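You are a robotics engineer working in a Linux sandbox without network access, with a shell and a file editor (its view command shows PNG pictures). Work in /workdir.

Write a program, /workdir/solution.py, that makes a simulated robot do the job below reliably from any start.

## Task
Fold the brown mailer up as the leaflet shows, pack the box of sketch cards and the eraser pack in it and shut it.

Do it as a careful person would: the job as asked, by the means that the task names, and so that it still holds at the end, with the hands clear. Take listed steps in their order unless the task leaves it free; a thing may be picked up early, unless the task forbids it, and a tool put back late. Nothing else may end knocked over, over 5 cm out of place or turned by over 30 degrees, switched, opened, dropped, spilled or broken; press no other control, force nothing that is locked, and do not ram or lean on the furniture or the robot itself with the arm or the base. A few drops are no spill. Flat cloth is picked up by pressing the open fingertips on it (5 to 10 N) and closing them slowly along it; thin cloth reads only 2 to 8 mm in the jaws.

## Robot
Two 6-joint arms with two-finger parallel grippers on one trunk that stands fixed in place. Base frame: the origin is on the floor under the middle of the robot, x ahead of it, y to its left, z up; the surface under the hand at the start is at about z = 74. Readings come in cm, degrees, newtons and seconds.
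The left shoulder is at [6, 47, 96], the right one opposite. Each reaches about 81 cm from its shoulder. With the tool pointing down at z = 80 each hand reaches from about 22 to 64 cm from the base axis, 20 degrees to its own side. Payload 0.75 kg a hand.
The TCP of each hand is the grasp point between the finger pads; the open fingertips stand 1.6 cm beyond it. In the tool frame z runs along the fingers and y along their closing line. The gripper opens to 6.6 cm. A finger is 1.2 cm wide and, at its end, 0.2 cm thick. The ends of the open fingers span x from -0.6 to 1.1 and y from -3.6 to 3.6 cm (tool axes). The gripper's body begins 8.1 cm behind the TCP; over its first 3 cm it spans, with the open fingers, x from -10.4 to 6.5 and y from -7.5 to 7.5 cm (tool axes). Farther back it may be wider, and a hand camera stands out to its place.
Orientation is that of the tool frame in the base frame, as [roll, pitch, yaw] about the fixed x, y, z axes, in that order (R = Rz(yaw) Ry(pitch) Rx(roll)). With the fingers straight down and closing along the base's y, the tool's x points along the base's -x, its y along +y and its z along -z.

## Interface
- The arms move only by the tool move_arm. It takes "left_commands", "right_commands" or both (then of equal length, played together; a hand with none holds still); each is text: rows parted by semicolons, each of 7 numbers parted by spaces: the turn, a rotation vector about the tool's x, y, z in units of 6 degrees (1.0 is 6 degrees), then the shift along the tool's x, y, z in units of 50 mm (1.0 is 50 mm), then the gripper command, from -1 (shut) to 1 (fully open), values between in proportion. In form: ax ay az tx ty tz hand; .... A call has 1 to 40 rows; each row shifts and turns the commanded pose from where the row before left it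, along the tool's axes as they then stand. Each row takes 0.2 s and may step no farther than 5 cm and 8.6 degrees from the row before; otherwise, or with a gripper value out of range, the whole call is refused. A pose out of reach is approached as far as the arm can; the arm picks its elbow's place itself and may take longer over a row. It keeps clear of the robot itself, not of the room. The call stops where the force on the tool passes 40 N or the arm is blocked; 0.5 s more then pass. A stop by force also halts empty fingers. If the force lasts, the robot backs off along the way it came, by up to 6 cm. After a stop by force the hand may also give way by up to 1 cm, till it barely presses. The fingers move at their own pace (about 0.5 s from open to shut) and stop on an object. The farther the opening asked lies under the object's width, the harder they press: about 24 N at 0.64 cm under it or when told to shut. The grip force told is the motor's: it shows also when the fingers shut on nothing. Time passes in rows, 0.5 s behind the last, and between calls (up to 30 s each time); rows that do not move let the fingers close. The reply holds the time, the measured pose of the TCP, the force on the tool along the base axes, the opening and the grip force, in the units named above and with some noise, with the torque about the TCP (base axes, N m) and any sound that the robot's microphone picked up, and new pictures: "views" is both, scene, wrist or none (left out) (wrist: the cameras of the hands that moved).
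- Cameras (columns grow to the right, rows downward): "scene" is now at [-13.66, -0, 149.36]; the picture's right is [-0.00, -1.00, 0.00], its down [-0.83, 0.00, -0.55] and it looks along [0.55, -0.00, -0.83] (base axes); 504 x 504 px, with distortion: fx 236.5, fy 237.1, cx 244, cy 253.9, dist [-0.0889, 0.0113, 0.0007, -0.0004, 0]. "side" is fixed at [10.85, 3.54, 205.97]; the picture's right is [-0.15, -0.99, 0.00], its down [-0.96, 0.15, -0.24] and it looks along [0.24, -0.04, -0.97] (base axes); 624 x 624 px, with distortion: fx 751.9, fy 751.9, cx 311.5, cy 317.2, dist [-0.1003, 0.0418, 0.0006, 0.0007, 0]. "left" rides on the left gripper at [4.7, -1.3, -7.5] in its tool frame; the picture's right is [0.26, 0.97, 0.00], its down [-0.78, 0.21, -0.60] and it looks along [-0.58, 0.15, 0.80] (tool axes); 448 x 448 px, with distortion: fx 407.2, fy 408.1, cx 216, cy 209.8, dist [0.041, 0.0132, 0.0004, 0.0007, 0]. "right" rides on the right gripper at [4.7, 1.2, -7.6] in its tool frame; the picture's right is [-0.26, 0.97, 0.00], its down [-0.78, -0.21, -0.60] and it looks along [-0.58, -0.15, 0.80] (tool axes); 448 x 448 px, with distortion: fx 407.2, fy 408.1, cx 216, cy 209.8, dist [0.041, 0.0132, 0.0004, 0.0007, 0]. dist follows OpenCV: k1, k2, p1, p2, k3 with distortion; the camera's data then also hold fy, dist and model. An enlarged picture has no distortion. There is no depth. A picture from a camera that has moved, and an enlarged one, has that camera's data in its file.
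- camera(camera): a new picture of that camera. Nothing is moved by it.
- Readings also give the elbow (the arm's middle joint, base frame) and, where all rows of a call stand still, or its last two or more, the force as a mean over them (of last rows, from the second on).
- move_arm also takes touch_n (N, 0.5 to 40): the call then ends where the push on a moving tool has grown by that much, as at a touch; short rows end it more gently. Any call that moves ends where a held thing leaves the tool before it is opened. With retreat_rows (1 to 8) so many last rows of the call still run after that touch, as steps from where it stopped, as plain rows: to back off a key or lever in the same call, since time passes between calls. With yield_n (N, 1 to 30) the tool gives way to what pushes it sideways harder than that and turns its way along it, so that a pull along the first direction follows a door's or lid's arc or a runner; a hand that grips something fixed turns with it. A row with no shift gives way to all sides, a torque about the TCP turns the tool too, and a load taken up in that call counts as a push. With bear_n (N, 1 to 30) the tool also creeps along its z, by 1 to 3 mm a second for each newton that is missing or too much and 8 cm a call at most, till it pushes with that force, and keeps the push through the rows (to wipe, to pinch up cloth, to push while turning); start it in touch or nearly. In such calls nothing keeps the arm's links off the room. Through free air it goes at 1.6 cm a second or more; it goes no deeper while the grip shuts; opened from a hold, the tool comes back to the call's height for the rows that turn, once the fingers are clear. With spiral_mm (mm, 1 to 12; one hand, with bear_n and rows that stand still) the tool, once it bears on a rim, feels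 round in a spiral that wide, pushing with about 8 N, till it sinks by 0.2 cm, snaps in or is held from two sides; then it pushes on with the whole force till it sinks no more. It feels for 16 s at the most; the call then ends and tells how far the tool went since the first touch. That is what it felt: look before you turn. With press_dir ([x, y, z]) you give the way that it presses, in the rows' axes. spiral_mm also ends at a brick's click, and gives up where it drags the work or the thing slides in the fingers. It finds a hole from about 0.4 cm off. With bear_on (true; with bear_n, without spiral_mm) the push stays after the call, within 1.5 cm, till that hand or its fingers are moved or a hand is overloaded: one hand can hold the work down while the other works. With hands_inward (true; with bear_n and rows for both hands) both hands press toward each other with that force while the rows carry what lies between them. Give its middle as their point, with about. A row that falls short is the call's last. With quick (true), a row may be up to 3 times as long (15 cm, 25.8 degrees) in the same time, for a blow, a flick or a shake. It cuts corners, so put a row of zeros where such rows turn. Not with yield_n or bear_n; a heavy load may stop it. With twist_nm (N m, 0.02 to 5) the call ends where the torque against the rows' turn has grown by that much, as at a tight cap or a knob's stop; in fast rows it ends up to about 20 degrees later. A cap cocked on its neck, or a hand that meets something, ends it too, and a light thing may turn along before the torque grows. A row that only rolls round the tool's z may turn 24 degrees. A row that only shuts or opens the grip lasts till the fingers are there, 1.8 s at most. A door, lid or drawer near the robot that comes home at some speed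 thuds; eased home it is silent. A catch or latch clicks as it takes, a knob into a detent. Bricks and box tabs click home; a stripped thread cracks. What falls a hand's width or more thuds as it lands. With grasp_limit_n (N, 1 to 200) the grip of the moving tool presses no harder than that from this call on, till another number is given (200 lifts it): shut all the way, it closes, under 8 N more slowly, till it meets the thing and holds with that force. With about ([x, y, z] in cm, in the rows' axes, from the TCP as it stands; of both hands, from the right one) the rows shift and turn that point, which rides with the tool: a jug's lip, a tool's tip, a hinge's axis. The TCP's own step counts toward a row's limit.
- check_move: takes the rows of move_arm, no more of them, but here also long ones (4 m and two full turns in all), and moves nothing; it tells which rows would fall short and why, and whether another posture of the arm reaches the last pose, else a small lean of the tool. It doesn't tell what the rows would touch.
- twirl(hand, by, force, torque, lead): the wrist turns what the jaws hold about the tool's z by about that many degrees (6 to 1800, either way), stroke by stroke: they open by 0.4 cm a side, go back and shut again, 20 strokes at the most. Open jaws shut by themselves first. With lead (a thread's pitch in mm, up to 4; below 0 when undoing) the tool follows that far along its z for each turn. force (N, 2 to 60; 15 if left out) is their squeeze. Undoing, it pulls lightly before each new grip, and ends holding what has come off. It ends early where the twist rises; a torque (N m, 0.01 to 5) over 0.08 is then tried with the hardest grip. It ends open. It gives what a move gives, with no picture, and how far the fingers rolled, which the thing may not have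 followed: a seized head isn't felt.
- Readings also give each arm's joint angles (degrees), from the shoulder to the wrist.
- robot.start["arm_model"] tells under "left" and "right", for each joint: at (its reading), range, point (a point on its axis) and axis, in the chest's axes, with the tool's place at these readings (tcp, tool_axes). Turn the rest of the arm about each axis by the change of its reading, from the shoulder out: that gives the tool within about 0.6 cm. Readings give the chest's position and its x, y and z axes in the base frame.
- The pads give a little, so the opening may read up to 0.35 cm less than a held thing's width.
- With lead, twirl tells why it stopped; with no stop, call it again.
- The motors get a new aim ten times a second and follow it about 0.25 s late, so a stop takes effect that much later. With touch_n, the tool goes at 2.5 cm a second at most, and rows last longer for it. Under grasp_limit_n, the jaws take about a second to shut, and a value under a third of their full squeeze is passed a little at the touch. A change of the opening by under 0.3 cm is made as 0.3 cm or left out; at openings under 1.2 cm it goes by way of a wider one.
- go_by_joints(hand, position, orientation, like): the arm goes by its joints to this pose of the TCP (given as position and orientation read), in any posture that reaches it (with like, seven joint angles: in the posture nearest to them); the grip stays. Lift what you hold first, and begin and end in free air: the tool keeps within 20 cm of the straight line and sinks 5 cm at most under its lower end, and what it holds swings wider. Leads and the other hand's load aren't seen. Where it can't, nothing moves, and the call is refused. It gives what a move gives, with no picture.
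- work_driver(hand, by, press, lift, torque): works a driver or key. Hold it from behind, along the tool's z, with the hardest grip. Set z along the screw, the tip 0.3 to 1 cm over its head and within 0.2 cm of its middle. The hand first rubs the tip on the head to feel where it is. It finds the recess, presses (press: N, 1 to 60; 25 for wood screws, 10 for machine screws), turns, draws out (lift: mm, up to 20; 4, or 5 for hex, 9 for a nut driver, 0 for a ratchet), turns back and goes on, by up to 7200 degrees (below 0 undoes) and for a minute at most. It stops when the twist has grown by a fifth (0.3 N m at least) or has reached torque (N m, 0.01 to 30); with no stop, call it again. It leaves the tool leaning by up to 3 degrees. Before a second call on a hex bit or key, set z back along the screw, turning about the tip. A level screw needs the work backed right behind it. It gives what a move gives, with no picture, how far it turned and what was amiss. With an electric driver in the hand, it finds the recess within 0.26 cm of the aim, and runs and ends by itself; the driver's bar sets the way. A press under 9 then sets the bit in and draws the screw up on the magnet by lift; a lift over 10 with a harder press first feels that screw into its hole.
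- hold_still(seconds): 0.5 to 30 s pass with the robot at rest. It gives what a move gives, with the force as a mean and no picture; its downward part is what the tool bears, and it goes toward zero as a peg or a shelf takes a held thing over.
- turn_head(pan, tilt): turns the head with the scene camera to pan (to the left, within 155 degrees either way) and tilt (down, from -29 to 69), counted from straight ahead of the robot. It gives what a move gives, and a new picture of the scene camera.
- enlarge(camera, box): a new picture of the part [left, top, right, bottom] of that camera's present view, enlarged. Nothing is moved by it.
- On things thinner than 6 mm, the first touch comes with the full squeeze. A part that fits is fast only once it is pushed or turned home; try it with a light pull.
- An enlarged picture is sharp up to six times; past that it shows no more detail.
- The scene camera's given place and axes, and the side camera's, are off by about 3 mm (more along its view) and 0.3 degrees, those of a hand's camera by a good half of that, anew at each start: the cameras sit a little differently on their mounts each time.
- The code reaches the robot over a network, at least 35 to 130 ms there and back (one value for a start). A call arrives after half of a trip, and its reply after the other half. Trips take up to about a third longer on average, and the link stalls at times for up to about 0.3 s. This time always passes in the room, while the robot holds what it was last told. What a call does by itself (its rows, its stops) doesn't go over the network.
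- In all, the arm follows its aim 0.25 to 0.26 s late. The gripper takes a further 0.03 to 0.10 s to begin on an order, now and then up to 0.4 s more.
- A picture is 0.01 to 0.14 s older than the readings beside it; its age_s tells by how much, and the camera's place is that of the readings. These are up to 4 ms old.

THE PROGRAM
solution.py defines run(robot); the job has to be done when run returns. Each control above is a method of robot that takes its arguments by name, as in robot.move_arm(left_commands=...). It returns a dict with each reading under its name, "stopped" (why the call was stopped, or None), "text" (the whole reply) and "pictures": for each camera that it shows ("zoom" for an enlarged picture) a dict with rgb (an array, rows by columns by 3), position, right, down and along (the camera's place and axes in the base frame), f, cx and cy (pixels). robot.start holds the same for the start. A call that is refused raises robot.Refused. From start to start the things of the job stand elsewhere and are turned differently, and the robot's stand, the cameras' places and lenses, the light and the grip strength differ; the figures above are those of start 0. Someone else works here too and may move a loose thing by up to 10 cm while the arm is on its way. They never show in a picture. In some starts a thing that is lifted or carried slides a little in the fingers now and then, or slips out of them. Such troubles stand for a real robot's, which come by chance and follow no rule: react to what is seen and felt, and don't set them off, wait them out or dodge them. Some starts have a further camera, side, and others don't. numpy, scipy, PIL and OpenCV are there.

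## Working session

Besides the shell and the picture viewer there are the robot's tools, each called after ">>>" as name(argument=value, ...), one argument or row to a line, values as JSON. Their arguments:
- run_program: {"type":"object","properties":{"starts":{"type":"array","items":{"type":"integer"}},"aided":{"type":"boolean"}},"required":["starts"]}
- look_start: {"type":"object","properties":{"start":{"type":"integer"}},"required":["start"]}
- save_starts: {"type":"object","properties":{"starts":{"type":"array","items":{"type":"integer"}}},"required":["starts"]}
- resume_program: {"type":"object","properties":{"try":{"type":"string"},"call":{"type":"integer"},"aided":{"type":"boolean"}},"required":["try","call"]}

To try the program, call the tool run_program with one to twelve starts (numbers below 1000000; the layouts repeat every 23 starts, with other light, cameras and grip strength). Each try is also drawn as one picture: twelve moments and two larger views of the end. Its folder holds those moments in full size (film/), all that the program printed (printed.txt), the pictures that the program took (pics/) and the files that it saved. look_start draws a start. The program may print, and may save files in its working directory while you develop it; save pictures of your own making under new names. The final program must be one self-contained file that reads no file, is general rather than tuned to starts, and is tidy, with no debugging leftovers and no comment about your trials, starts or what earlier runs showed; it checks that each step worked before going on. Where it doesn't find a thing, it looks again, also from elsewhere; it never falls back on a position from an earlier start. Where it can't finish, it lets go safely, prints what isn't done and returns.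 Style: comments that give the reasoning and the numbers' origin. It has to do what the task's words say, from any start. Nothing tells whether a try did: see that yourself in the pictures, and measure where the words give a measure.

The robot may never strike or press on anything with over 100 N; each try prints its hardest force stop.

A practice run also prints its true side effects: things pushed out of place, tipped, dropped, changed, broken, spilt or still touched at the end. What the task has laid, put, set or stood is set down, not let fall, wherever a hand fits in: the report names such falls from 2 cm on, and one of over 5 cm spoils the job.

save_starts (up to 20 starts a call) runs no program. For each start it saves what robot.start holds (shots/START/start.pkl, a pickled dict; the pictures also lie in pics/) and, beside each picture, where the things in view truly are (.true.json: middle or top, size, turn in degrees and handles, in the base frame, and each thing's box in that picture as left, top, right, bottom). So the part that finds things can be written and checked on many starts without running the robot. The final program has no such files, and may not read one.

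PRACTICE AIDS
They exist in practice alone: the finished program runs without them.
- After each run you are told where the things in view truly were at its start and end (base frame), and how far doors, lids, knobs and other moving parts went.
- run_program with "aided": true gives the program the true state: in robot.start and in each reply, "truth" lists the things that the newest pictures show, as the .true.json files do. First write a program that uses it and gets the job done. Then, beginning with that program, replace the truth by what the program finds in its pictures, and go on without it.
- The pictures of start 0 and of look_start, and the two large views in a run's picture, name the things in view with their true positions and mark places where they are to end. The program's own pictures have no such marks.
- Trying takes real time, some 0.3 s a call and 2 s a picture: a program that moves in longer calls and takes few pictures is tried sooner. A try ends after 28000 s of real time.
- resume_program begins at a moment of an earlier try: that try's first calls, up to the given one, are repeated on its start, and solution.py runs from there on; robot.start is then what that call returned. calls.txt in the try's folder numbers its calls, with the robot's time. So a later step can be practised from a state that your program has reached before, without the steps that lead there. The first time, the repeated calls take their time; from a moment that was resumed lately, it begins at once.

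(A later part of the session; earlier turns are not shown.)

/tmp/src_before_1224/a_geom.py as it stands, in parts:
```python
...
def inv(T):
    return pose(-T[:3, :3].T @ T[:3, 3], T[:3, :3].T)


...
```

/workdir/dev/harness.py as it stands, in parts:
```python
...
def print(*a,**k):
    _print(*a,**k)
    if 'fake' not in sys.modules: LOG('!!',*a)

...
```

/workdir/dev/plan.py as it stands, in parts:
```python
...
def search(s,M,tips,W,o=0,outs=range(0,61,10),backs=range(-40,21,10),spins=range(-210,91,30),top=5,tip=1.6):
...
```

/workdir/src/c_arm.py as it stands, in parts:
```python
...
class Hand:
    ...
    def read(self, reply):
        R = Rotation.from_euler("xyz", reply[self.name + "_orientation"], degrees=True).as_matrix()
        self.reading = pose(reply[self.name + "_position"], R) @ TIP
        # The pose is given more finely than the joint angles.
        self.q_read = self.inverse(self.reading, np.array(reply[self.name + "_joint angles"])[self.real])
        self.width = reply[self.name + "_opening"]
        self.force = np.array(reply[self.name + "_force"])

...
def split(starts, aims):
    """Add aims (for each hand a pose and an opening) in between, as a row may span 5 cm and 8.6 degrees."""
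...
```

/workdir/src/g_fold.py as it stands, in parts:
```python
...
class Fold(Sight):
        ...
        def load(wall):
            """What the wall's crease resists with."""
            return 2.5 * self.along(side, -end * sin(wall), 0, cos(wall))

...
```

```bash
cd /workdir && sed -n '/==== stage 3/,$p' runs/082_start80/log.txt | grep -v "withdraw\|keys" | grep "LOOK\|!!\|fold_ear\|set_wall\|====\|>>" | head -90 | cut -c1-190
```

```text
==== stage 3
LOOK #59 t116 (34.68 -1.40 2.1) err (-0.04 0.02 -0.1) tilt 0 misfit [0.3] 
LOOK #83 t198 (34.86 -1.64 0.1) err (-0.05 0.01 -0.1) tilt 0 misfit [0.4] back=75 BEl=2 BEr=4
LOOK #91 t217 (35.75 -0.14 0.6) err (-0.06 -0.01 -0.0) tilt 0 misfit [0.4] 
  #92 come:934<set_wall | l 8.0 15.2 7.3 lag -0.5 0.1 -0.3 F -4 2 2 o3.75 | r 7.4 -15.0 7.1 lag 0.0 -0.3 -0.1 F -3 -2 1 o3.80
  #94 set_wall:1433<stand_wall | l 6.9 10.4 3.9 lag 0.0 -0.1 -0.2 F -3 1 3 o3.75 | r 7.0 -10.4 3.5 lag -0.1 0.1 0.2 F -2 -1 3 o3.80
  #95 pinch:947<set_wall | l 7.1 10.3 3.9 lag -0.2 0.0 -0.3 F -1 3 3 o0.18 | r 7.1 -10.3 3.5 lag -0.2 0.0 0.2 F -4 -4 4 o0.18
  #96 set_wall:1439<stand_wall | l 7.1 10.2 3.9 lag -0.2 0.1 -0.2 F -2 1 3 o0.18 | r 7.1 -10.4 3.5 lag -0.1 0.1 0.1 F 4 3 -2 o0.18
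  #97 swing:1429<set_wall | l 2.8 9.8 2.6 lag -0.1 0.1 -0.4 F 4 -3 4 o0.25 | r 3.1 -10.2 2.5 lag -0.4 0.2 -0.3 F 2 0 6 o0.28
  #99 swing:1429<set_wall | l 6.0 10.1 4.1 lag -0.1 0.2 -0.3 F -4 1 4 o0.18 | r 6.0 -10.4 3.6 lag -0.0 0.1 0.2 F -3 -1 1 o0.18
  #100 set_wall:1443<stand_wall | l 6.2 10.2 3.9 lag -0.2 0.1 -0.1 F -3 2 2 o3.45 | r 6.1 -10.3 3.7 lag -0.1 0.0 0.1 F -2 -1 1 o3.52
  #101 leave:927<set_wall | l -3.5 27.0 30.0 lag -0.0 0.0 -0.0 F -1 0 -2 o3.45 | r -3.6 -26.8 30.3 lag 0.1 -0.2 -0.3 F -1 0 -3 o3.52
LOOK #102 t260 (35.50 -0.07 -0.2) err (-0.06 -0.02 0.1) tilt 0 misfit [0.4] back=90 BEl=-18 BEr=-16
==== stage 4
LOOK #110 t280 (38.75 0.14 -0.2) err (-0.13 -0.01 -0.3) tilt 0 misfit [0.4] tuck=5/-0
LOOK #134 t359 (38.61 0.03 1.1) err (-0.10 -0.02 0.0) tilt 0 misfit [0.2] front=74 tuck=1 FEl=0 FEr=4
  #136 come:934<set_wall | l -7.2 15.0 7.3 lag -0.3 0.3 -0.4 F -2 2 2 o3.80 | r -7.3 -15.4 7.1 lag -0.1 0.1 -0.2 F -1 -2 2 o3.80
  #138 set_wall:1433<stand_wall | l -6.6 10.1 4.0 lag -0.3 0.2 -0.3 F -2 2 1 o3.80 | r -6.8 -10.3 3.7 lag -0.0 -0.0 -0.0 F -3 -2 2 o3.80
  #139 pinch:947<set_wall | l -6.6 10.0 3.9 lag -0.2 0.3 -0.2 F -3 3 4 o0.18 | r -6.7 -10.3 3.6 lag -0.2 -0.0 0.1 F -0 -3 2 o0.18
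  #140 set_wall:1439<stand_wall | l -6.6 10.1 4.0 lag -0.3 0.2 -0.3 F -3 1 2 o0.18 | r -6.9 -10.1 3.6 lag 0.0 -0.2 0.1 F -2 -1 2 o0.18
  #141 swing:1429<set_wall | l -2.9 9.8 2.4 lag 0.2 0.2 -0.2 F -7 4 15 o0.23 | r -3.2 -9.7 2.5 lag 0.5 -0.2 -0.3 F -7 -3 18 o0.25
  #143 swing:1429<set_wall | l -6.0 10.0 4.1 lag 0.0 0.3 -0.2 F 0 -1 3 o0.18 | r -6.1 -10.1 3.7 lag 0.1 -0.1 0.2 F 0 -1 5 o0.18
  #144 set_wall:1443<stand_wall | l -6.1 10.1 3.9 lag 0.1 0.2 -0.1 F 2 -0 1 o3.47 | r -6.1 -10.3 3.5 lag 0.2 -0.0 0.3 F 0 0 1 o3.52
  #145 leave:927<set_wall | l -7.6 27.2 30.1 lag 0.1 -0.2 -0.1 F -1 0 -3 o3.47 | r -7.7 -27.0 30.3 lag 0.2 -0.0 -0.3 F -0 2 -2 o3.52
LOOK #146 t411 (39.25 0.07 -0.0) err (-0.12 -0.05 -0.1) tilt 0 misfit [0.2] front=92 FEl=-18 FEr=-16
==== stage 5
  #150 come:934<fold_ear | l -11.1 15.1 5.7 lag -0.2 0.2 -0.0 F -3 2 3 o4.49
  #151 fold_ear:1474<fold_ears | l -12.1 11.7 2.3 lag -0.1 0.1 -0.1 F -2 2 3 o4.49
  #152 sweep:1469<fold_ear | l -4.0 9.7 2.0 lag -0.5 -0.4 0.1 F -3 5 2 o4.49
  #153 sweep:1469<fold_ear | l -4.7 7.0 3.2 lag -0.6 -0.3 -0.2 F 1 2 -1 o2.35
  #154 fold_ear:1480<fold_ears | l -4.5 6.8 3.4 lag -0.8 -0.1 -0.4 F 3 -2 -1 o0.55
  #155 sweep:1469<fold_ear | l -4.4 10.2 1.9 lag -0.1 -0.0 -0.1 F 3 -2 -3 o4.37
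  #156 leave:927<fold_ear | l -7.4 27.5 30.2 lag 0.2 -0.5 -0.2 F -1 0 -2 o4.37
  #157 come:934<fold_ear | l 13.2 15.5 4.9 lag 0.0 -0.3 -0.1 F -5 2 1 o4.37
  #158 fold_ear:1474<fold_ears | l 12.8 11.7 1.0 lag 0.2 0.0 0.3 F -5 3 2 o4.37
  #159 sweep:1469<fold_ear | l 4.9 9.5 2.2 lag -0.2 -0.2 0.0 F -3 3 2 o4.37
  #160 sweep:1469<fold_ear | l 5.5 6.9 2.9 lag 0.0 -0.2 0.2 F -4 3 3 o2.30
  #161 fold_ear:1480<fold_ears | l 5.6 6.8 2.9 lag 0.0 -0.1 0.1 F -2 2 2 o0.00
  #162 sweep:1469<fold_ear | l 4.7 10.2 1.8 lag -0.1 0.0 0.1 F 3 -2 -4 o4.44
  #163 leave:927<fold_ear | l -7.4 27.3 30.2 lag 0.1 -0.3 -0.2 F -1 -1 -2 o4.44
LOOK #165 t469 (39.85 -0.03 -3.8) err (-0.16 -0.08 0.2) tilt 0 misfit [0.1] front=83 back=72 FEl=92 BEl=82
==== stage 6
  #170 come:934<fold_ear | r -11.8 -15.6 4.9 lag -0.3 0.2 0.1 F -1 -2 2 o4.44
  #171 fold_ear:1474<fold_ears | r -12.4 -11.7 1.5 lag 0.0 -0.2 -0.0 F -1 -2 3 o4.44
  #172 sweep:1469<fold_ear | r -4.8 -9.4 2.1 lag -0.0 0.1 0.2 F -3 -4 1 o4.44
  #173 sweep:1469<fold_ear | r -5.6 -7.0 2.8 lag -0.2 0.3 0.3 F -0 -2 -2 o2.35
  #174 fold_ear:1480<fold_ears | r -5.7 -6.9 2.8 lag -0.1 0.2 0.3 F -2 -4 1 o0.53
  #175 sweep:1469<fold_ear | r -4.9 -10.2 1.9 lag 0.1 -0.0 0.2 F 1 3 -3 o4.37
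  #176 leave:927<fold_ear | r -6.4 -27.5 30.1 lag 0.4 0.0 -0.1 F -0 1 -1 o4.37
  #177 come:934<fold_ear | r 14.1 -15.3 2.9 lag 0.1 -0.1 0.4 F -5 -3 1 o4.37
  #178 fold_ear:1474<fold_ears | r 14.2 -12.9 1.2 lag -1.2 1.1 -1.2 F -8 -10 15 o4.21
!! Looking again, as the right hand did not get where it was meant to.
LOOK #188 t538 (39.95 -0.25 -3.6) err (-0.14 -0.10 0.1) tilt 0 misfit [0.5] FEr=96 BEr=-18
  #192 come:934<fold_ear | r 14.0 -15.1 3.3 lag 0.1 -0.2 0.1 F -5 -3 2 o4.37
  #193 fold_ear:1474<fold_ears | r 14.3 -12.7 1.2 lag -1.2 0.9 -1.1 F -7 -9 13 o4.26
!! Looking again, as the right hand did not get where it was meant to.
LOOK #203 t582 (40.01 -0.47 -3.4) err (-0.12 -0.03 -0.0) tilt 0 misfit [0.7] FEr=96 BEr=-18
  #207 come:934<fold_ear | r 14.0 -15.5 3.2 lag 0.2 0.2 0.2 F -6 -3 2 o4.42
  #208 fold_ear:1474<fold_ears | r 14.2 -12.7 1.2 lag -1.1 1.0 -1.2 F -8 -8 13 o4.30
!! Looking again, as the right hand did not get where it was meant to.
LOOK #218 t625 (39.93 -0.57 -3.4) err (-0.16 -0.02 -0.2) tilt 0 misfit [0.7] FEr=94 BEr=-18
  #222 come:934<fold_ear | r 14.3 -15.4 3.1 lag -0.1 0.1 0.3 F -5 -2 2 o4.37
  #223 fold_ear:1474<fold_ears | r 14.3 -12.6 1.2 lag -1.1 0.9 -1.2 F -8 -9 12 o4.26
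!! Looking again, as the right hand did not get where it was meant to.
LOOK #233 t669 (39.91 -0.82 -2.9) err (-0.11 -0.02 -0.1) tilt 0 misfit [0.9] FEr=94 BEr=-18
  #237 come:934<fold_ear | r 14.0 -15.2 3.3 lag 0.2 -0.1 0.1 F -5 -3 3 o4.37
  #238 fold_ear:1474<fold_ears | r 14.1 -12.7 1.2 lag -1.0 0.9 -1.1 F -7 -8 12 o4.28
!! Looking again, as the right hand did not get where it was meant to.
LOOK #248 t712 (39.90 -1.04 -2.5) err (-0.10 -0.07 -0.1) tilt 0 misfit [0.9] FEr=95 BEr=-17
  #252 come:934<fold_ear | r 14.0 -15.1 3.4 lag 0.1 -0.3 0.0 F -6 -2 2 o4.44
  #253 fold_ear:1474<fold_ears | r 14.2 -12.7 1.2 lag -1.1 0.9 -1.2 F -9 -9 13 o4.32
!! Looking again, as the right hand did not get where it was meant to.
LOOK #263 t756 (39.83 -1.21 -2.2) err (-0.13 -0.06 0.0) tilt 0 misfit [0.4] FEr=95 BEr=-17
  #267 come:934<fold_ear | r 14.1 -15.1 3.6 lag 0.0 -0.2 -0.2 F -5 -2 2 o4.37
  #268 fold_ear:1474<fold_ears | r 14.1 -12.7 1.1 lag -1.1 0.9 -1.1 F -8 -8 12 o4.23
!! Looking again, as the right hand did not get where it was meant to.
LOOK #278 t800 (39.92 -1.47 -2.1) err (-0.11 -0.01 0.0) tilt 0 misfit [0.3] FEr=95 BEr=-17
!! NOT DONE: a step did not work in 7 tries
```

```bash
cd /workdir && python3 - <<'EOF'
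import pickle,glob,numpy as np,re
yaw=lambda M:np.degrees(np.arctan2(M[1,0],M[0,0]))
for d in sorted(glob.glob('runs/082_*')+glob.glob('runs/074_*')+glob.glob('runs/069_*')):
    f=open(d+'/data2.pkl','rb'); o=''
    while True:
        try: r=pickle.load(f)
        except EOFError: break
        if r['kind']=='look' and len(r['creases'])==2 and 'ear' in r['creases'][0][0] and len(o)<90:
            D=np.linalg.inv(r['M0'])@r['M']; t=r['truth']
            g=lambda k:'%3.0f'%t[k]['now'] if r['fresh'].get(k)==r['n'] else '(%.0f)'%r['angles'][k]
            o+=' | %s d %5.2f %5.2f %5.1f F%s B%s'%('LR'[r['creases'][0][1]<0],D[0,3],D[1,3],yaw(D),g('front'),g('back'))
    L=open(d+'/log.txt').read().split('\n')
    p=[re.search(r'lag (\S+) .* o(\S+)',l).groups() for k,l in enumerate(L) if 'fold_ear:' in l and 'sweep' in L[k-1] and 'sweep' in L[k-2]]
    print(d[5:],o,' '.join('%s/%s'%x for x in p[:4]))
EOF
```

```text
069_start26  | L d  0.11  0.15  -0.1 F(88) B(87) | R d  0.25 -0.36  -0.2 F(86) B(87) -0.1/0.52 -0.4/0.48 -0.1/0.56 -0.5/0.52
069_start27  | L d  0.25  0.36  -0.4 F(87) B(86) | R d  0.07 -0.18  -0.0 F(86) B(86) -0.2/0.50 -0.6/0.50 -0.2/0.55 -0.4/0.52
069_start29  | L d  0.18  0.50   0.3 F(86) B(87) | R d  0.11 -0.28  -0.0 F(86) B(87) 0.0/0.55 -0.5/0.49 -0.2/0.55 -0.6/0.53
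069_start31  | L d  0.29  0.32  -0.8 F(84) B(90) | R d  0.25 -0.25   0.3 F(84) B(88) -0.3/0.51 -0.7/0.45 -0.2/0.51 -0.5/0.51
069_start32  | L d  0.25  0.50   0.6 F(87) B(89) | R d  0.11 -0.03   0.4 F(86) B(89) -0.1/0.55 -0.4/0.52 -0.2/0.52 -0.5/0.55
069_start34  | L d  0.28  0.39   0.0 F(86) B(88) | R d  0.11 -0.18  -0.4 F(85) B(88) -0.1/0.57 -0.6/0.53 -0.2/0.55 -0.5/0.50
069_start46  | L d  0.22  0.25   0.0 F(86) B(90) | R d  0.07 -0.11  -0.6 F(86) B(89) -0.1/0.55 -0.5/0.53 -0.1/0.51 -0.5/0.55
069_start47  | L d  0.39  0.46  -0.8 F(84) B(94) | R d  0.15 -0.25  -0.3 F(84) B(90) -0.5/0.60 -0.9/0.47 -0.3/0.57 -0.7/0.52
074_start48  | L d  0.18  0.18   0.0 F(86) B(88) | R d  0.11 -0.21  -0.2 F(86) B(88) -0.4/0.52 -0.6/0.44 -0.2/0.52 -0.4/0.48
074_start49  | L d  0.62 -0.13  -5.6 F(86) B(90) | L d  0.25  0.36   0.0 F(84) B(93) | R d  0.11 -0.07   0.0 F(85) B(93) -0.4/0.54 -0.5/0.52 -0.3/0.51 -0.7/0.48
074_start51  | L d  0.00  0.00  -0.3 F(88) B(94) | R d  0.11 -0.39  -0.4 F(86) B(90) -0.1/0.54 -0.4/0.48 -0.1/0.54 -0.6/0.53
074_start53  | L d  0.25  0.18  -0.5 F(87) B(88) | R d  0.07 -0.03  -0.2 F(86) B(88) -0.2/0.51 -0.7/0.49 -0.2/0.48 -0.5/0.45
074_start55  | L d -0.00 -0.00  -1.3 F(88) B(89) | L d -0.07  0.22  -0.4 F(88) B(89) | L d  0.22  0.29  -0.0 F(88) B(89) -0.4/0.63 -0.3/0.51 -0.7/0.47
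074_start56  | L d  0.21 -0.07  -1.5 F(86) B(94) | R d  0.18 -0.36  -0.4 F(85) B(90) -0.4/0.49 -0.9/0.38 -0.1/0.56 -0.5/0.53
074_start57  | L d  0.36  0.32  -1.5 F(86) B(95) | R d  0.18 -0.28  -0.3 F(86) B(92) -0.5/0.55 -0.8/0.63 -0.2/0.48 -0.7/0.55
074_start73  | L d  0.24 -0.01  -1.9 F(84) B(90) | R d -0.25 -0.15   0.5 F(84) B(90) | R d -0.14 -0.14   0.5 F(84) B(90) -0.2/0.49 -0.9/0.49
082_start54  | L d  0.00  0.14  -0.3 F(88) B(88) | R d  0.11 -0.36  -0.4 F(86) B(88) -0.2/0.48 -0.5/0.48 -0.2/0.54 -0.5/0.51
082_start69  | L d  0.21  0.22  -0.3 F(86) B(90) | R d  0.22 -0.25  -0.5 F(86) B(88) -0.1/0.49 -0.6/0.47 -0.3/0.52 -0.6/0.47
082_start70  | L d  0.25  0.43   0.0 F(86) B(89) | R d  0.25 -0.39  -0.3 F(85) B(89) -0.1/0.58 -0.4/0.64 -0.3/0.58 -0.5/0.61
082_start71  | L d  0.00  0.07  -0.1 F(90) B(84) | R d  0.18 -0.29  -0.0 F(86) B(84) 0.0/0.50 -0.4/0.54 -0.2/0.50 -0.4/0.48
082_start72  | L d  0.18  0.25  -0.3 F(86) B(89) | R d  0.11 -0.22  -0.4 F(84) B(89) -0.2/0.61 -0.5/0.52 -0.3/0.55 -0.6/0.52
082_start74  | L d  0.14  0.32  -0.0 F(87) B(88) | R d  0.15 -0.25  -0.0 F(87) B(88) -0.1/0.55 -0.5/0.51 -0.2/0.51 -0.5/0.47
082_start78  | L d  0.25  0.32  -0.1 F(86) B(88) | R d  0.18 -0.43  -0.5 F(85) B(88) -0.2/0.55 -0.5/0.55 -0.2/0.59 -0.4/0.59
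082_start80  | L d  0.60 -0.10  -3.7 F(83) B(72) | R d  0.11 -0.22   0.2 F(83) B(72) | R d  0.07 -0.21   0.2 F(83) B(72) -0.8/0.55 0.0/0.00 -0.1/0.53
```

```bash
cd /workdir && sed -n '/==== stage 10/,/==== stage 11/p' runs/082_start78/log.txt | grep -v "keys" | cut -c1-170; sed -n '/==== stage 7/,/LOOK #2[23]/p' runs/082_start54/log.txt | grep -v "keys" | tail -22 | cut -c1-170
```

```text
==== stage 10
FIND the eraser pack (27.77 27.29 -99.9) in M (-12.49 32.49 -98.0)  true (27.84 27.52 -100.1) tilt 0
  #265 come:934<pick | l -12.2 32.8 6.2 lag -0.3 -0.1 -0.2 F 2 -1 1 o6.60
   >> taken
CLOSE (-0.17 -0.02 0.3)
  #268 pick:1686<pack | l -12.3 32.7 2.6 lag -0.2 -0.1 -0.0 F 1 -0 0 o6.60
  #269 pick:1688<pack | l -12.5 32.6 0.7 lag -0.1 0.0 0.1 F 1 -0 1 o6.60
  #270 pick:1691<pack | l -12.6 32.6 0.7 lag -0.1 0.0 0.1 F 0 -0 4 o3.90
  #271 pack:1786<pack_item | l -2.2 16.9 1.8 lag 0.2 0.1 0.2 F 3 -5 -3 o3.87
  #273 pack:1789<pack_item | l 0.5 2.5 5.4 lag -0.2 0.9 -2.8 F -8 12 24 o3.89
  #274 pack:1792<pack_item | l -2.1 17.0 1.8 lag 0.1 0.0 0.2 F 0 -0 0 o3.87
!! Looking again, as the eraser pack did not go in.
  #275 lower_load:996<withdraw | l -2.0 16.9 1.7 lag -0.0 0.1 -0.3 F -3 3 11 o3.87
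  #276 lower_load:996<withdraw | l -2.0 16.9 1.5 lag -0.0 0.1 -0.7 F -5 5 17 o3.89
  #277 withdraw:986<pack_item | l -2.1 17.0 1.5 lag 0.1 -0.1 -0.0 F 1 -1 -1 o4.85
  #278 withdraw:986<pack_item | l -3.6 17.0 7.1 lag 0.2 -0.0 0.2 F 3 -4 -2 o4.85
  #279 withdraw:986<pack_item | l -3.9 16.9 19.7 lag 0.4 -0.0 0.3 F -0 0 -3 o4.85
  #280 leave:927<withdraw | l -8.2 32.4 30.4 lag -0.1 -0.0 -0.4 F 2 -3 2 o4.85
  #281 park:923<withdraw | l -8.3 32.2 30.1 lag 0.1 0.1 -0.1 F -3 2 -2 o4.85 | r -6.5 -21.7 30.0 lag 0.0 0.1 0.0 F -3 -1 -1 o6.21
LOOK #283 t796 (40.34 -14.61 -2.0) err (-0.21 0.02 0.4) tilt 0 misfit [0.0] 
FIND the eraser pack (37.75 11.26 -0.6) in M (-3.47 25.77 1.3)  true (37.91 11.40 177.9) tilt 0
  #286 come:934<drag | l -3.0 9.5 6.2 lag 0.5 -0.1 0.4 F -5 6 1 o0.00 | r -2.7 -9.7 6.7 lag 0.2 0.3 -0.1 F 0 -0 1 o0.00
  #288 drag:1326<bring | l -2.7 9.0 5.6 lag 0.2 0.0 0.0 F -3 5 14 o0.00 | r -2.5 -9.1 5.7 lag 0.0 0.1 -0.1 F -5 -4 14 o0.00
  #289 drag:1328<bring | l -4.2 18.1 5.3 lag 0.3 0.0 0.3 F 4 -5 3 o0.00 | r -2.5 -0.8 5.7 lag -0.8 0.9 -0.1 F -2 -8 15 o0.00
  #290 drag:1332<bring | l -4.3 18.4 5.2 lag 0.4 -0.3 0.4 F -2 1 3 o0.00 | r -2.7 -0.7 5.7 lag -1.5 1.6 -0.1 F 5 -5 9 o0.00
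  #291 drag:1332<bring | l -4.2 18.4 5.2 lag 0.5 -0.6 0.4 F -9 11 14 o0.00 | r -2.7 -0.6 5.7 lag -2.2 2.1 -0.1 F 8 -7 7 o0.00
  #292 leave:927<drag | l -9.6 41.5 30.4 lag -0.2 -0.2 -0.4 F -0 1 -3 o0.00 | r -8.0 -12.7 30.3 lag 0.1 0.0 -0.3 F -0 -1 -2 o0.00
LOOK #293 t820 (40.00 -6.05 1.5) err (-0.17 0.02 -0.3) tilt 0 misfit [0.1] 
FIND the eraser pack (37.75 11.26 -0.6) in M (-1.80 17.36 -2.1)  true (37.91 11.40 177.9) tilt 0
  #297 come:934<pick | l -1.6 17.3 5.8 lag 0.0 0.0 0.2 F -0 0 2 o6.60
   >> taken
CLOSE (0.10 0.10 -1.2)
  #300 pick:1686<pack | l -1.7 17.3 2.6 lag 0.1 0.1 -0.0 F 0 -0 1 o6.60
  #301 pick:1688<pack | l -1.6 17.5 0.8 lag -0.0 0.1 -0.0 F 0 -1 2 o6.60
  #302 pick:1691<pack | l -1.6 17.6 0.7 lag -0.1 0.0 0.1 F 0 -2 2 o3.89
  #303 pack:1786<pack_item | l -2.0 16.9 1.9 lag 0.0 0.1 0.1 F -3 4 1 o3.89
  #305 pack:1789<pack_item | l 0.0 3.2 2.3 lag 0.3 0.2 0.3 F -0 1 1 o3.89
  #306 put:1705<pack | l 0.0 3.3 1.0 lag 0.3 0.1 0.1 F -1 1 9 o3.89
  #307 put:1707<pack | l -0.0 3.5 0.4 lag 0.4 -0.1 0.6 F 0 -1 0 o4.55
  #308 leave:927<put | l -7.0 33.1 30.4 lag -0.2 0.1 -0.4 F 3 -3 2 o4.55
LOOK #309 t858 (40.00 -6.05 1.4) err (-0.17 0.02 -0.4) tilt 0 misfit [0.1] 
FIND the eraser pack (39.53 -2.47 -178.8) in M (-0.38 3.58 179.8)  true (39.78 -2.41 -179.1) tilt 0
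saved s10 call 311 t 857.7
==== stage 11
  #201 roll_side:1562<lock_side | l -2.3 9.2 1.5 lag -0.1 -0.3 -0.2 F -4 8 5 o0.85
  #202 roll_side:1563<lock_side | l -2.3 9.2 1.6 lag -0.1 -0.2 -0.3 F 1 -0 -0 o0.85
  #203 roll_side:1568<lock_side | l -2.3 9.3 1.5 lag -0.1 -0.3 -0.2 F -6 11 10 o0.88
  #204 roll_side:1569<lock_side | l -2.3 8.9 1.4 lag -0.1 0.1 -0.1 F 3 -4 -3 o1.60
  #205 roll_side:1570<lock_side | l -2.5 8.9 1.5 lag 0.1 0.0 -0.2 F -0 -1 -2 o3.03
  #206 leave:927<roll_side | l -7.9 27.5 30.3 lag 0.3 -0.0 -0.3 F -0 0 -3 o3.03
  #207 leave:927<unhold | r -6.7 -26.8 30.7 lag -0.1 0.3 -0.7 F -0 0 -2 o0.00
LOOK #208 t585 (39.58 -0.25 -1.6) err (-0.11 0.05 0.0) tilt 0 misfit [0.0] Oul=90 Rml=84/76 Inl=94/103
saved s7 call 208 t 585.2
==== stage 8
  #212 come:934<lift_side | l -6.4 2.2 6.5 lag 0.4 0.3 -0.2 F 1 -0 1 o3.60 | r -2.0 -20.5 4.1 lag -1.2 0.0 -0.5 F -2 -1 2 o3.50
!! Looking again, as the right hand did not get where it was meant to.
  #213 withdraw:986<lock_side | l -6.7 2.0 6.5 lag 0.3 0.1 0.0 F 1 -1 -2 o4.62
  #214 withdraw:986<lock_side | l -6.7 3.0 12.4 lag 0.3 0.2 0.1 F 0 -1 -2 o4.62
  #215 withdraw:986<lock_side | l -6.7 2.9 19.9 lag 0.3 0.3 0.1 F -0 -1 -2 o4.62
  #216 leave:927<withdraw | l -8.5 26.7 30.3 lag 0.2 0.4 -0.3 F 2 -2 1 o4.62
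  #217 withdraw:986<lock_side | r -1.0 -20.5 4.4 lag -0.9 0.0 -0.3 F -1 -1 -1 o4.49
  #218 withdraw:986<lock_side | r -1.2 -24.4 8.9 lag -0.8 -0.1 -0.4 F 3 1 -3 o4.49
  #219 withdraw:986<lock_side | r -1.4 -24.6 20.4 lag -0.6 0.1 -0.4 F -0 -1 -2 o4.49
  #220 leave:927<withdraw | r -6.4 -26.9 30.5 lag -0.4 -0.0 -0.5 F 0 1 -2 o4.49
  #221 park:923<withdraw | l -8.4 26.7 30.1 lag 0.0 0.4 -0.1 F 1 -0 -1 o4.62 | r -6.3 -26.9 30.2 lag -0.5 -0.0 -0.2 F -2 -2 -2 o4.49
LOOK #222 t622 (39.55 -0.25 -1.5) err (-0.15 0.05 0.1) tilt 0 misfit [0.0] Rml=84/76 Inl=94/103 Our=1 Inr=0
```

```bash
cd /workdir && grep -n "^ *\(19[5-9]\|20[0-9]\|21[0-2]\|22[1-6]\)\b" runs/082_start54/calls.txt | cut -c1-260; sed -n '/==== stage 7/,/LOOK #251/p' runs/082_start54/log.txt | grep -v "keys\|withdraw" | cut -c1-170 | sed -n '12,24p;36,60p'
```

```text
195:195 562.7 s move_arm
196:196 565.5 s move_arm
197:197 567.1 s move_arm
198:198 568.3 s move_arm
199:199 569.5 s move_arm
200:200 570.5 s move_arm
201:201 572.2 s move_arm
202:202 574.0 s move_arm
203:203 576.2 s move_arm
204:204 577.4 s move_arm
205:205 578.5 s move_arm
206:206 581.4 s move_arm
207:207 585.2 s move_arm
208:208 585.2 s enlarge
209:209 588.1 s go_by_joints
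210:210 588.9 s go_by_joints
211:211 597.6 s move_arm
212:212 601.4 s move_arm
221:221 621.9 s move_arm
222:222 622.0 s enlarge
223:223 633.1 s move_arm
224:224 633.2 s enlarge
225:225 634.9 s move_arm
226:226 636.5 s move_arm
LOOK #189 t539 (39.15 -0.56 -0.8) err (-0.05 -0.02 0.0) tilt 0 misfit [1.2] front=90 Oul=35 Inl=6/1
  #190 come:934<hold | r -2.0 -3.2 1.2 lag 0.3 0.0 0.2 F -0 -1 1 o0.00
  #192 hold:958<hold_floor | r -1.9 -2.9 0.4 lag 0.2 -0.3 -0.2 F -4 -4 24 o0.00
  #193 come:934<roll_side | l -2.9 22.8 4.0 lag -0.1 -0.0 -0.2 F -2 1 2 o1.29
  #194 roll_side:1556<lock_side | l -4.3 10.5 8.6 lag -0.2 -0.4 0.0 F -3 4 1 o6.60
  #195 roll_side:1556<lock_side | l -3.4 7.8 5.0 lag -0.3 -0.1 -0.4 F -2 3 4 o6.29
  #196 roll_side:1556<lock_side | l -2.4 7.6 2.7 lag 0.0 -0.3 0.5 F -2 3 3 o4.32
   >> stopped in row 3 (left hand): the held thing left the tool; the commanded pose is now the measured one
  #199 roll_side:1556<lock_side | l -2.6 8.6 1.4 lag 0.2 -0.2 0.1 F 1 -1 5 o2.41
  #200 roll_side:1559<lock_side | l -2.5 8.7 1.5 lag 0.1 0.3 -0.2 F -4 7 -2 o2.28
  #201 roll_side:1562<lock_side | l -2.3 9.2 1.5 lag -0.1 -0.3 -0.2 F -4 8 5 o0.85
  #202 roll_side:1563<lock_side | l -2.3 9.2 1.6 lag -0.1 -0.2 -0.3 F 1 -0 -0 o0.85
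  #203 roll_side:1568<lock_side | l -2.3 9.3 1.5 lag -0.1 -0.3 -0.2 F -6 11 10 o0.88
  #225 lift_side:1502<lock_side | l -6.4 2.2 2.9 lag 0.5 0.3 -0.1 F -0 -1 1 o3.50 | r -2.6 -20.3 1.8 lag -0.6 -0.2 -0.3 F -2 -2 2 o3.50
  #226 pinch:947<lift_side | l -6.5 2.3 2.7 lag 0.6 0.2 0.1 F -2 2 1 o0.17
  #227 lift_side:1504<lock_side | l -6.2 2.3 4.1 lag 0.3 0.2 0.2 F 3 -6 -3 o0.17
  #228 lift_side:1505<lock_side | r -2.5 -17.9 1.7 lag -0.7 -0.0 -0.1 F -2 -2 3 o3.50
  #229 lift_side:1506<lock_side | l -5.9 2.4 2.6 lag 0.0 0.1 0.2 F -2 3 8 o0.17 | r -2.5 -16.8 4.4 lag -0.7 0.0 -0.1 F 0 -1 -4 o3.50
  #230 lift_side:1507<lock_side | r -2.4 -8.7 9.1 lag -0.8 0.3 0.1 F -3 -4 1 o3.50
  #231 lift_side:1508<lock_side | r -2.6 -19.0 9.6 lag -0.6 -0.1 -0.2 F 2 1 -2 o3.50
  #232 lift_side:1509<lock_side | l -6.2 2.4 2.4 lag 0.3 0.1 0.4 F -2 3 -1 o3.50
  #233 leave:927<lift_side | l -8.4 26.8 30.4 lag 0.1 0.2 -0.4 F -1 -1 -2 o3.50 | r -6.7 -26.9 30.3 lag -0.2 -0.0 -0.3 F -0 0 -2 o3.50
LOOK #234 t652 (39.37 -0.17 -1.8) err (-0.09 0.04 0.0) tilt 0 misfit [0.0] Rml=84/76 Our=37 Inr=4
  #235 come:934<hold | l -1.8 2.9 1.6 lag 0.1 0.3 -0.1 F -0 -1 2 o0.00
  #237 hold:958<hold_floor | l -2.0 2.8 0.4 lag 0.3 0.4 -0.2 F -2 3 19 o0.00
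  #238 come:934<roll_side | r -2.2 -22.5 4.2 lag -0.8 -0.1 -0.0 F -2 -1 1 o1.26
  #239 roll_side:1556<lock_side | r -4.0 -10.3 8.6 lag -0.5 0.2 -0.1 F -3 -3 2 o6.56
  #240 roll_side:1556<lock_side | r -3.0 -7.7 5.0 lag -0.7 0.0 -0.3 F -1 -4 4 o6.56
  #241 roll_side:1556<lock_side | r -1.9 -7.8 2.7 lag -0.5 0.4 0.5 F -2 -4 4 o4.32
  #242 roll_side:1556<lock_side | r -2.2 -8.4 1.5 lag -0.2 -0.0 0.0 F 1 4 9 o2.38
  #243 roll_side:1559<lock_side | r -2.2 -8.4 1.5 lag -0.2 -0.5 -0.2 F -4 -3 2 o2.35
  #244 roll_side:1562<lock_side | r -2.1 -9.1 1.5 lag -0.3 0.1 -0.2 F -6 -8 10 o0.85
  #245 roll_side:1563<lock_side | r -2.1 -9.0 1.6 lag -0.3 0.1 -0.3 F 0 4 1 o0.85
  #246 roll_side:1568<lock_side | r -2.1 -9.1 1.5 lag -0.3 0.2 -0.2 F -5 -8 14 o0.88
  #247 roll_side:1569<lock_side | r -1.9 -9.3 1.1 lag -0.5 0.3 0.2 F 3 5 -2 o1.60
  #248 roll_side:1570<lock_side | r -1.8 -9.3 1.1 lag -0.6 0.4 0.2 F -0 -1 0 o2.99
  #249 leave:927<roll_side | r -6.4 -27.2 30.3 lag -0.1 0.2 -0.3 F -0 -0 -2 o2.99
  #250 leave:927<unhold | l -8.5 26.8 30.5 lag 0.3 0.2 -0.5 F -0 -1 -2 o0.00
```

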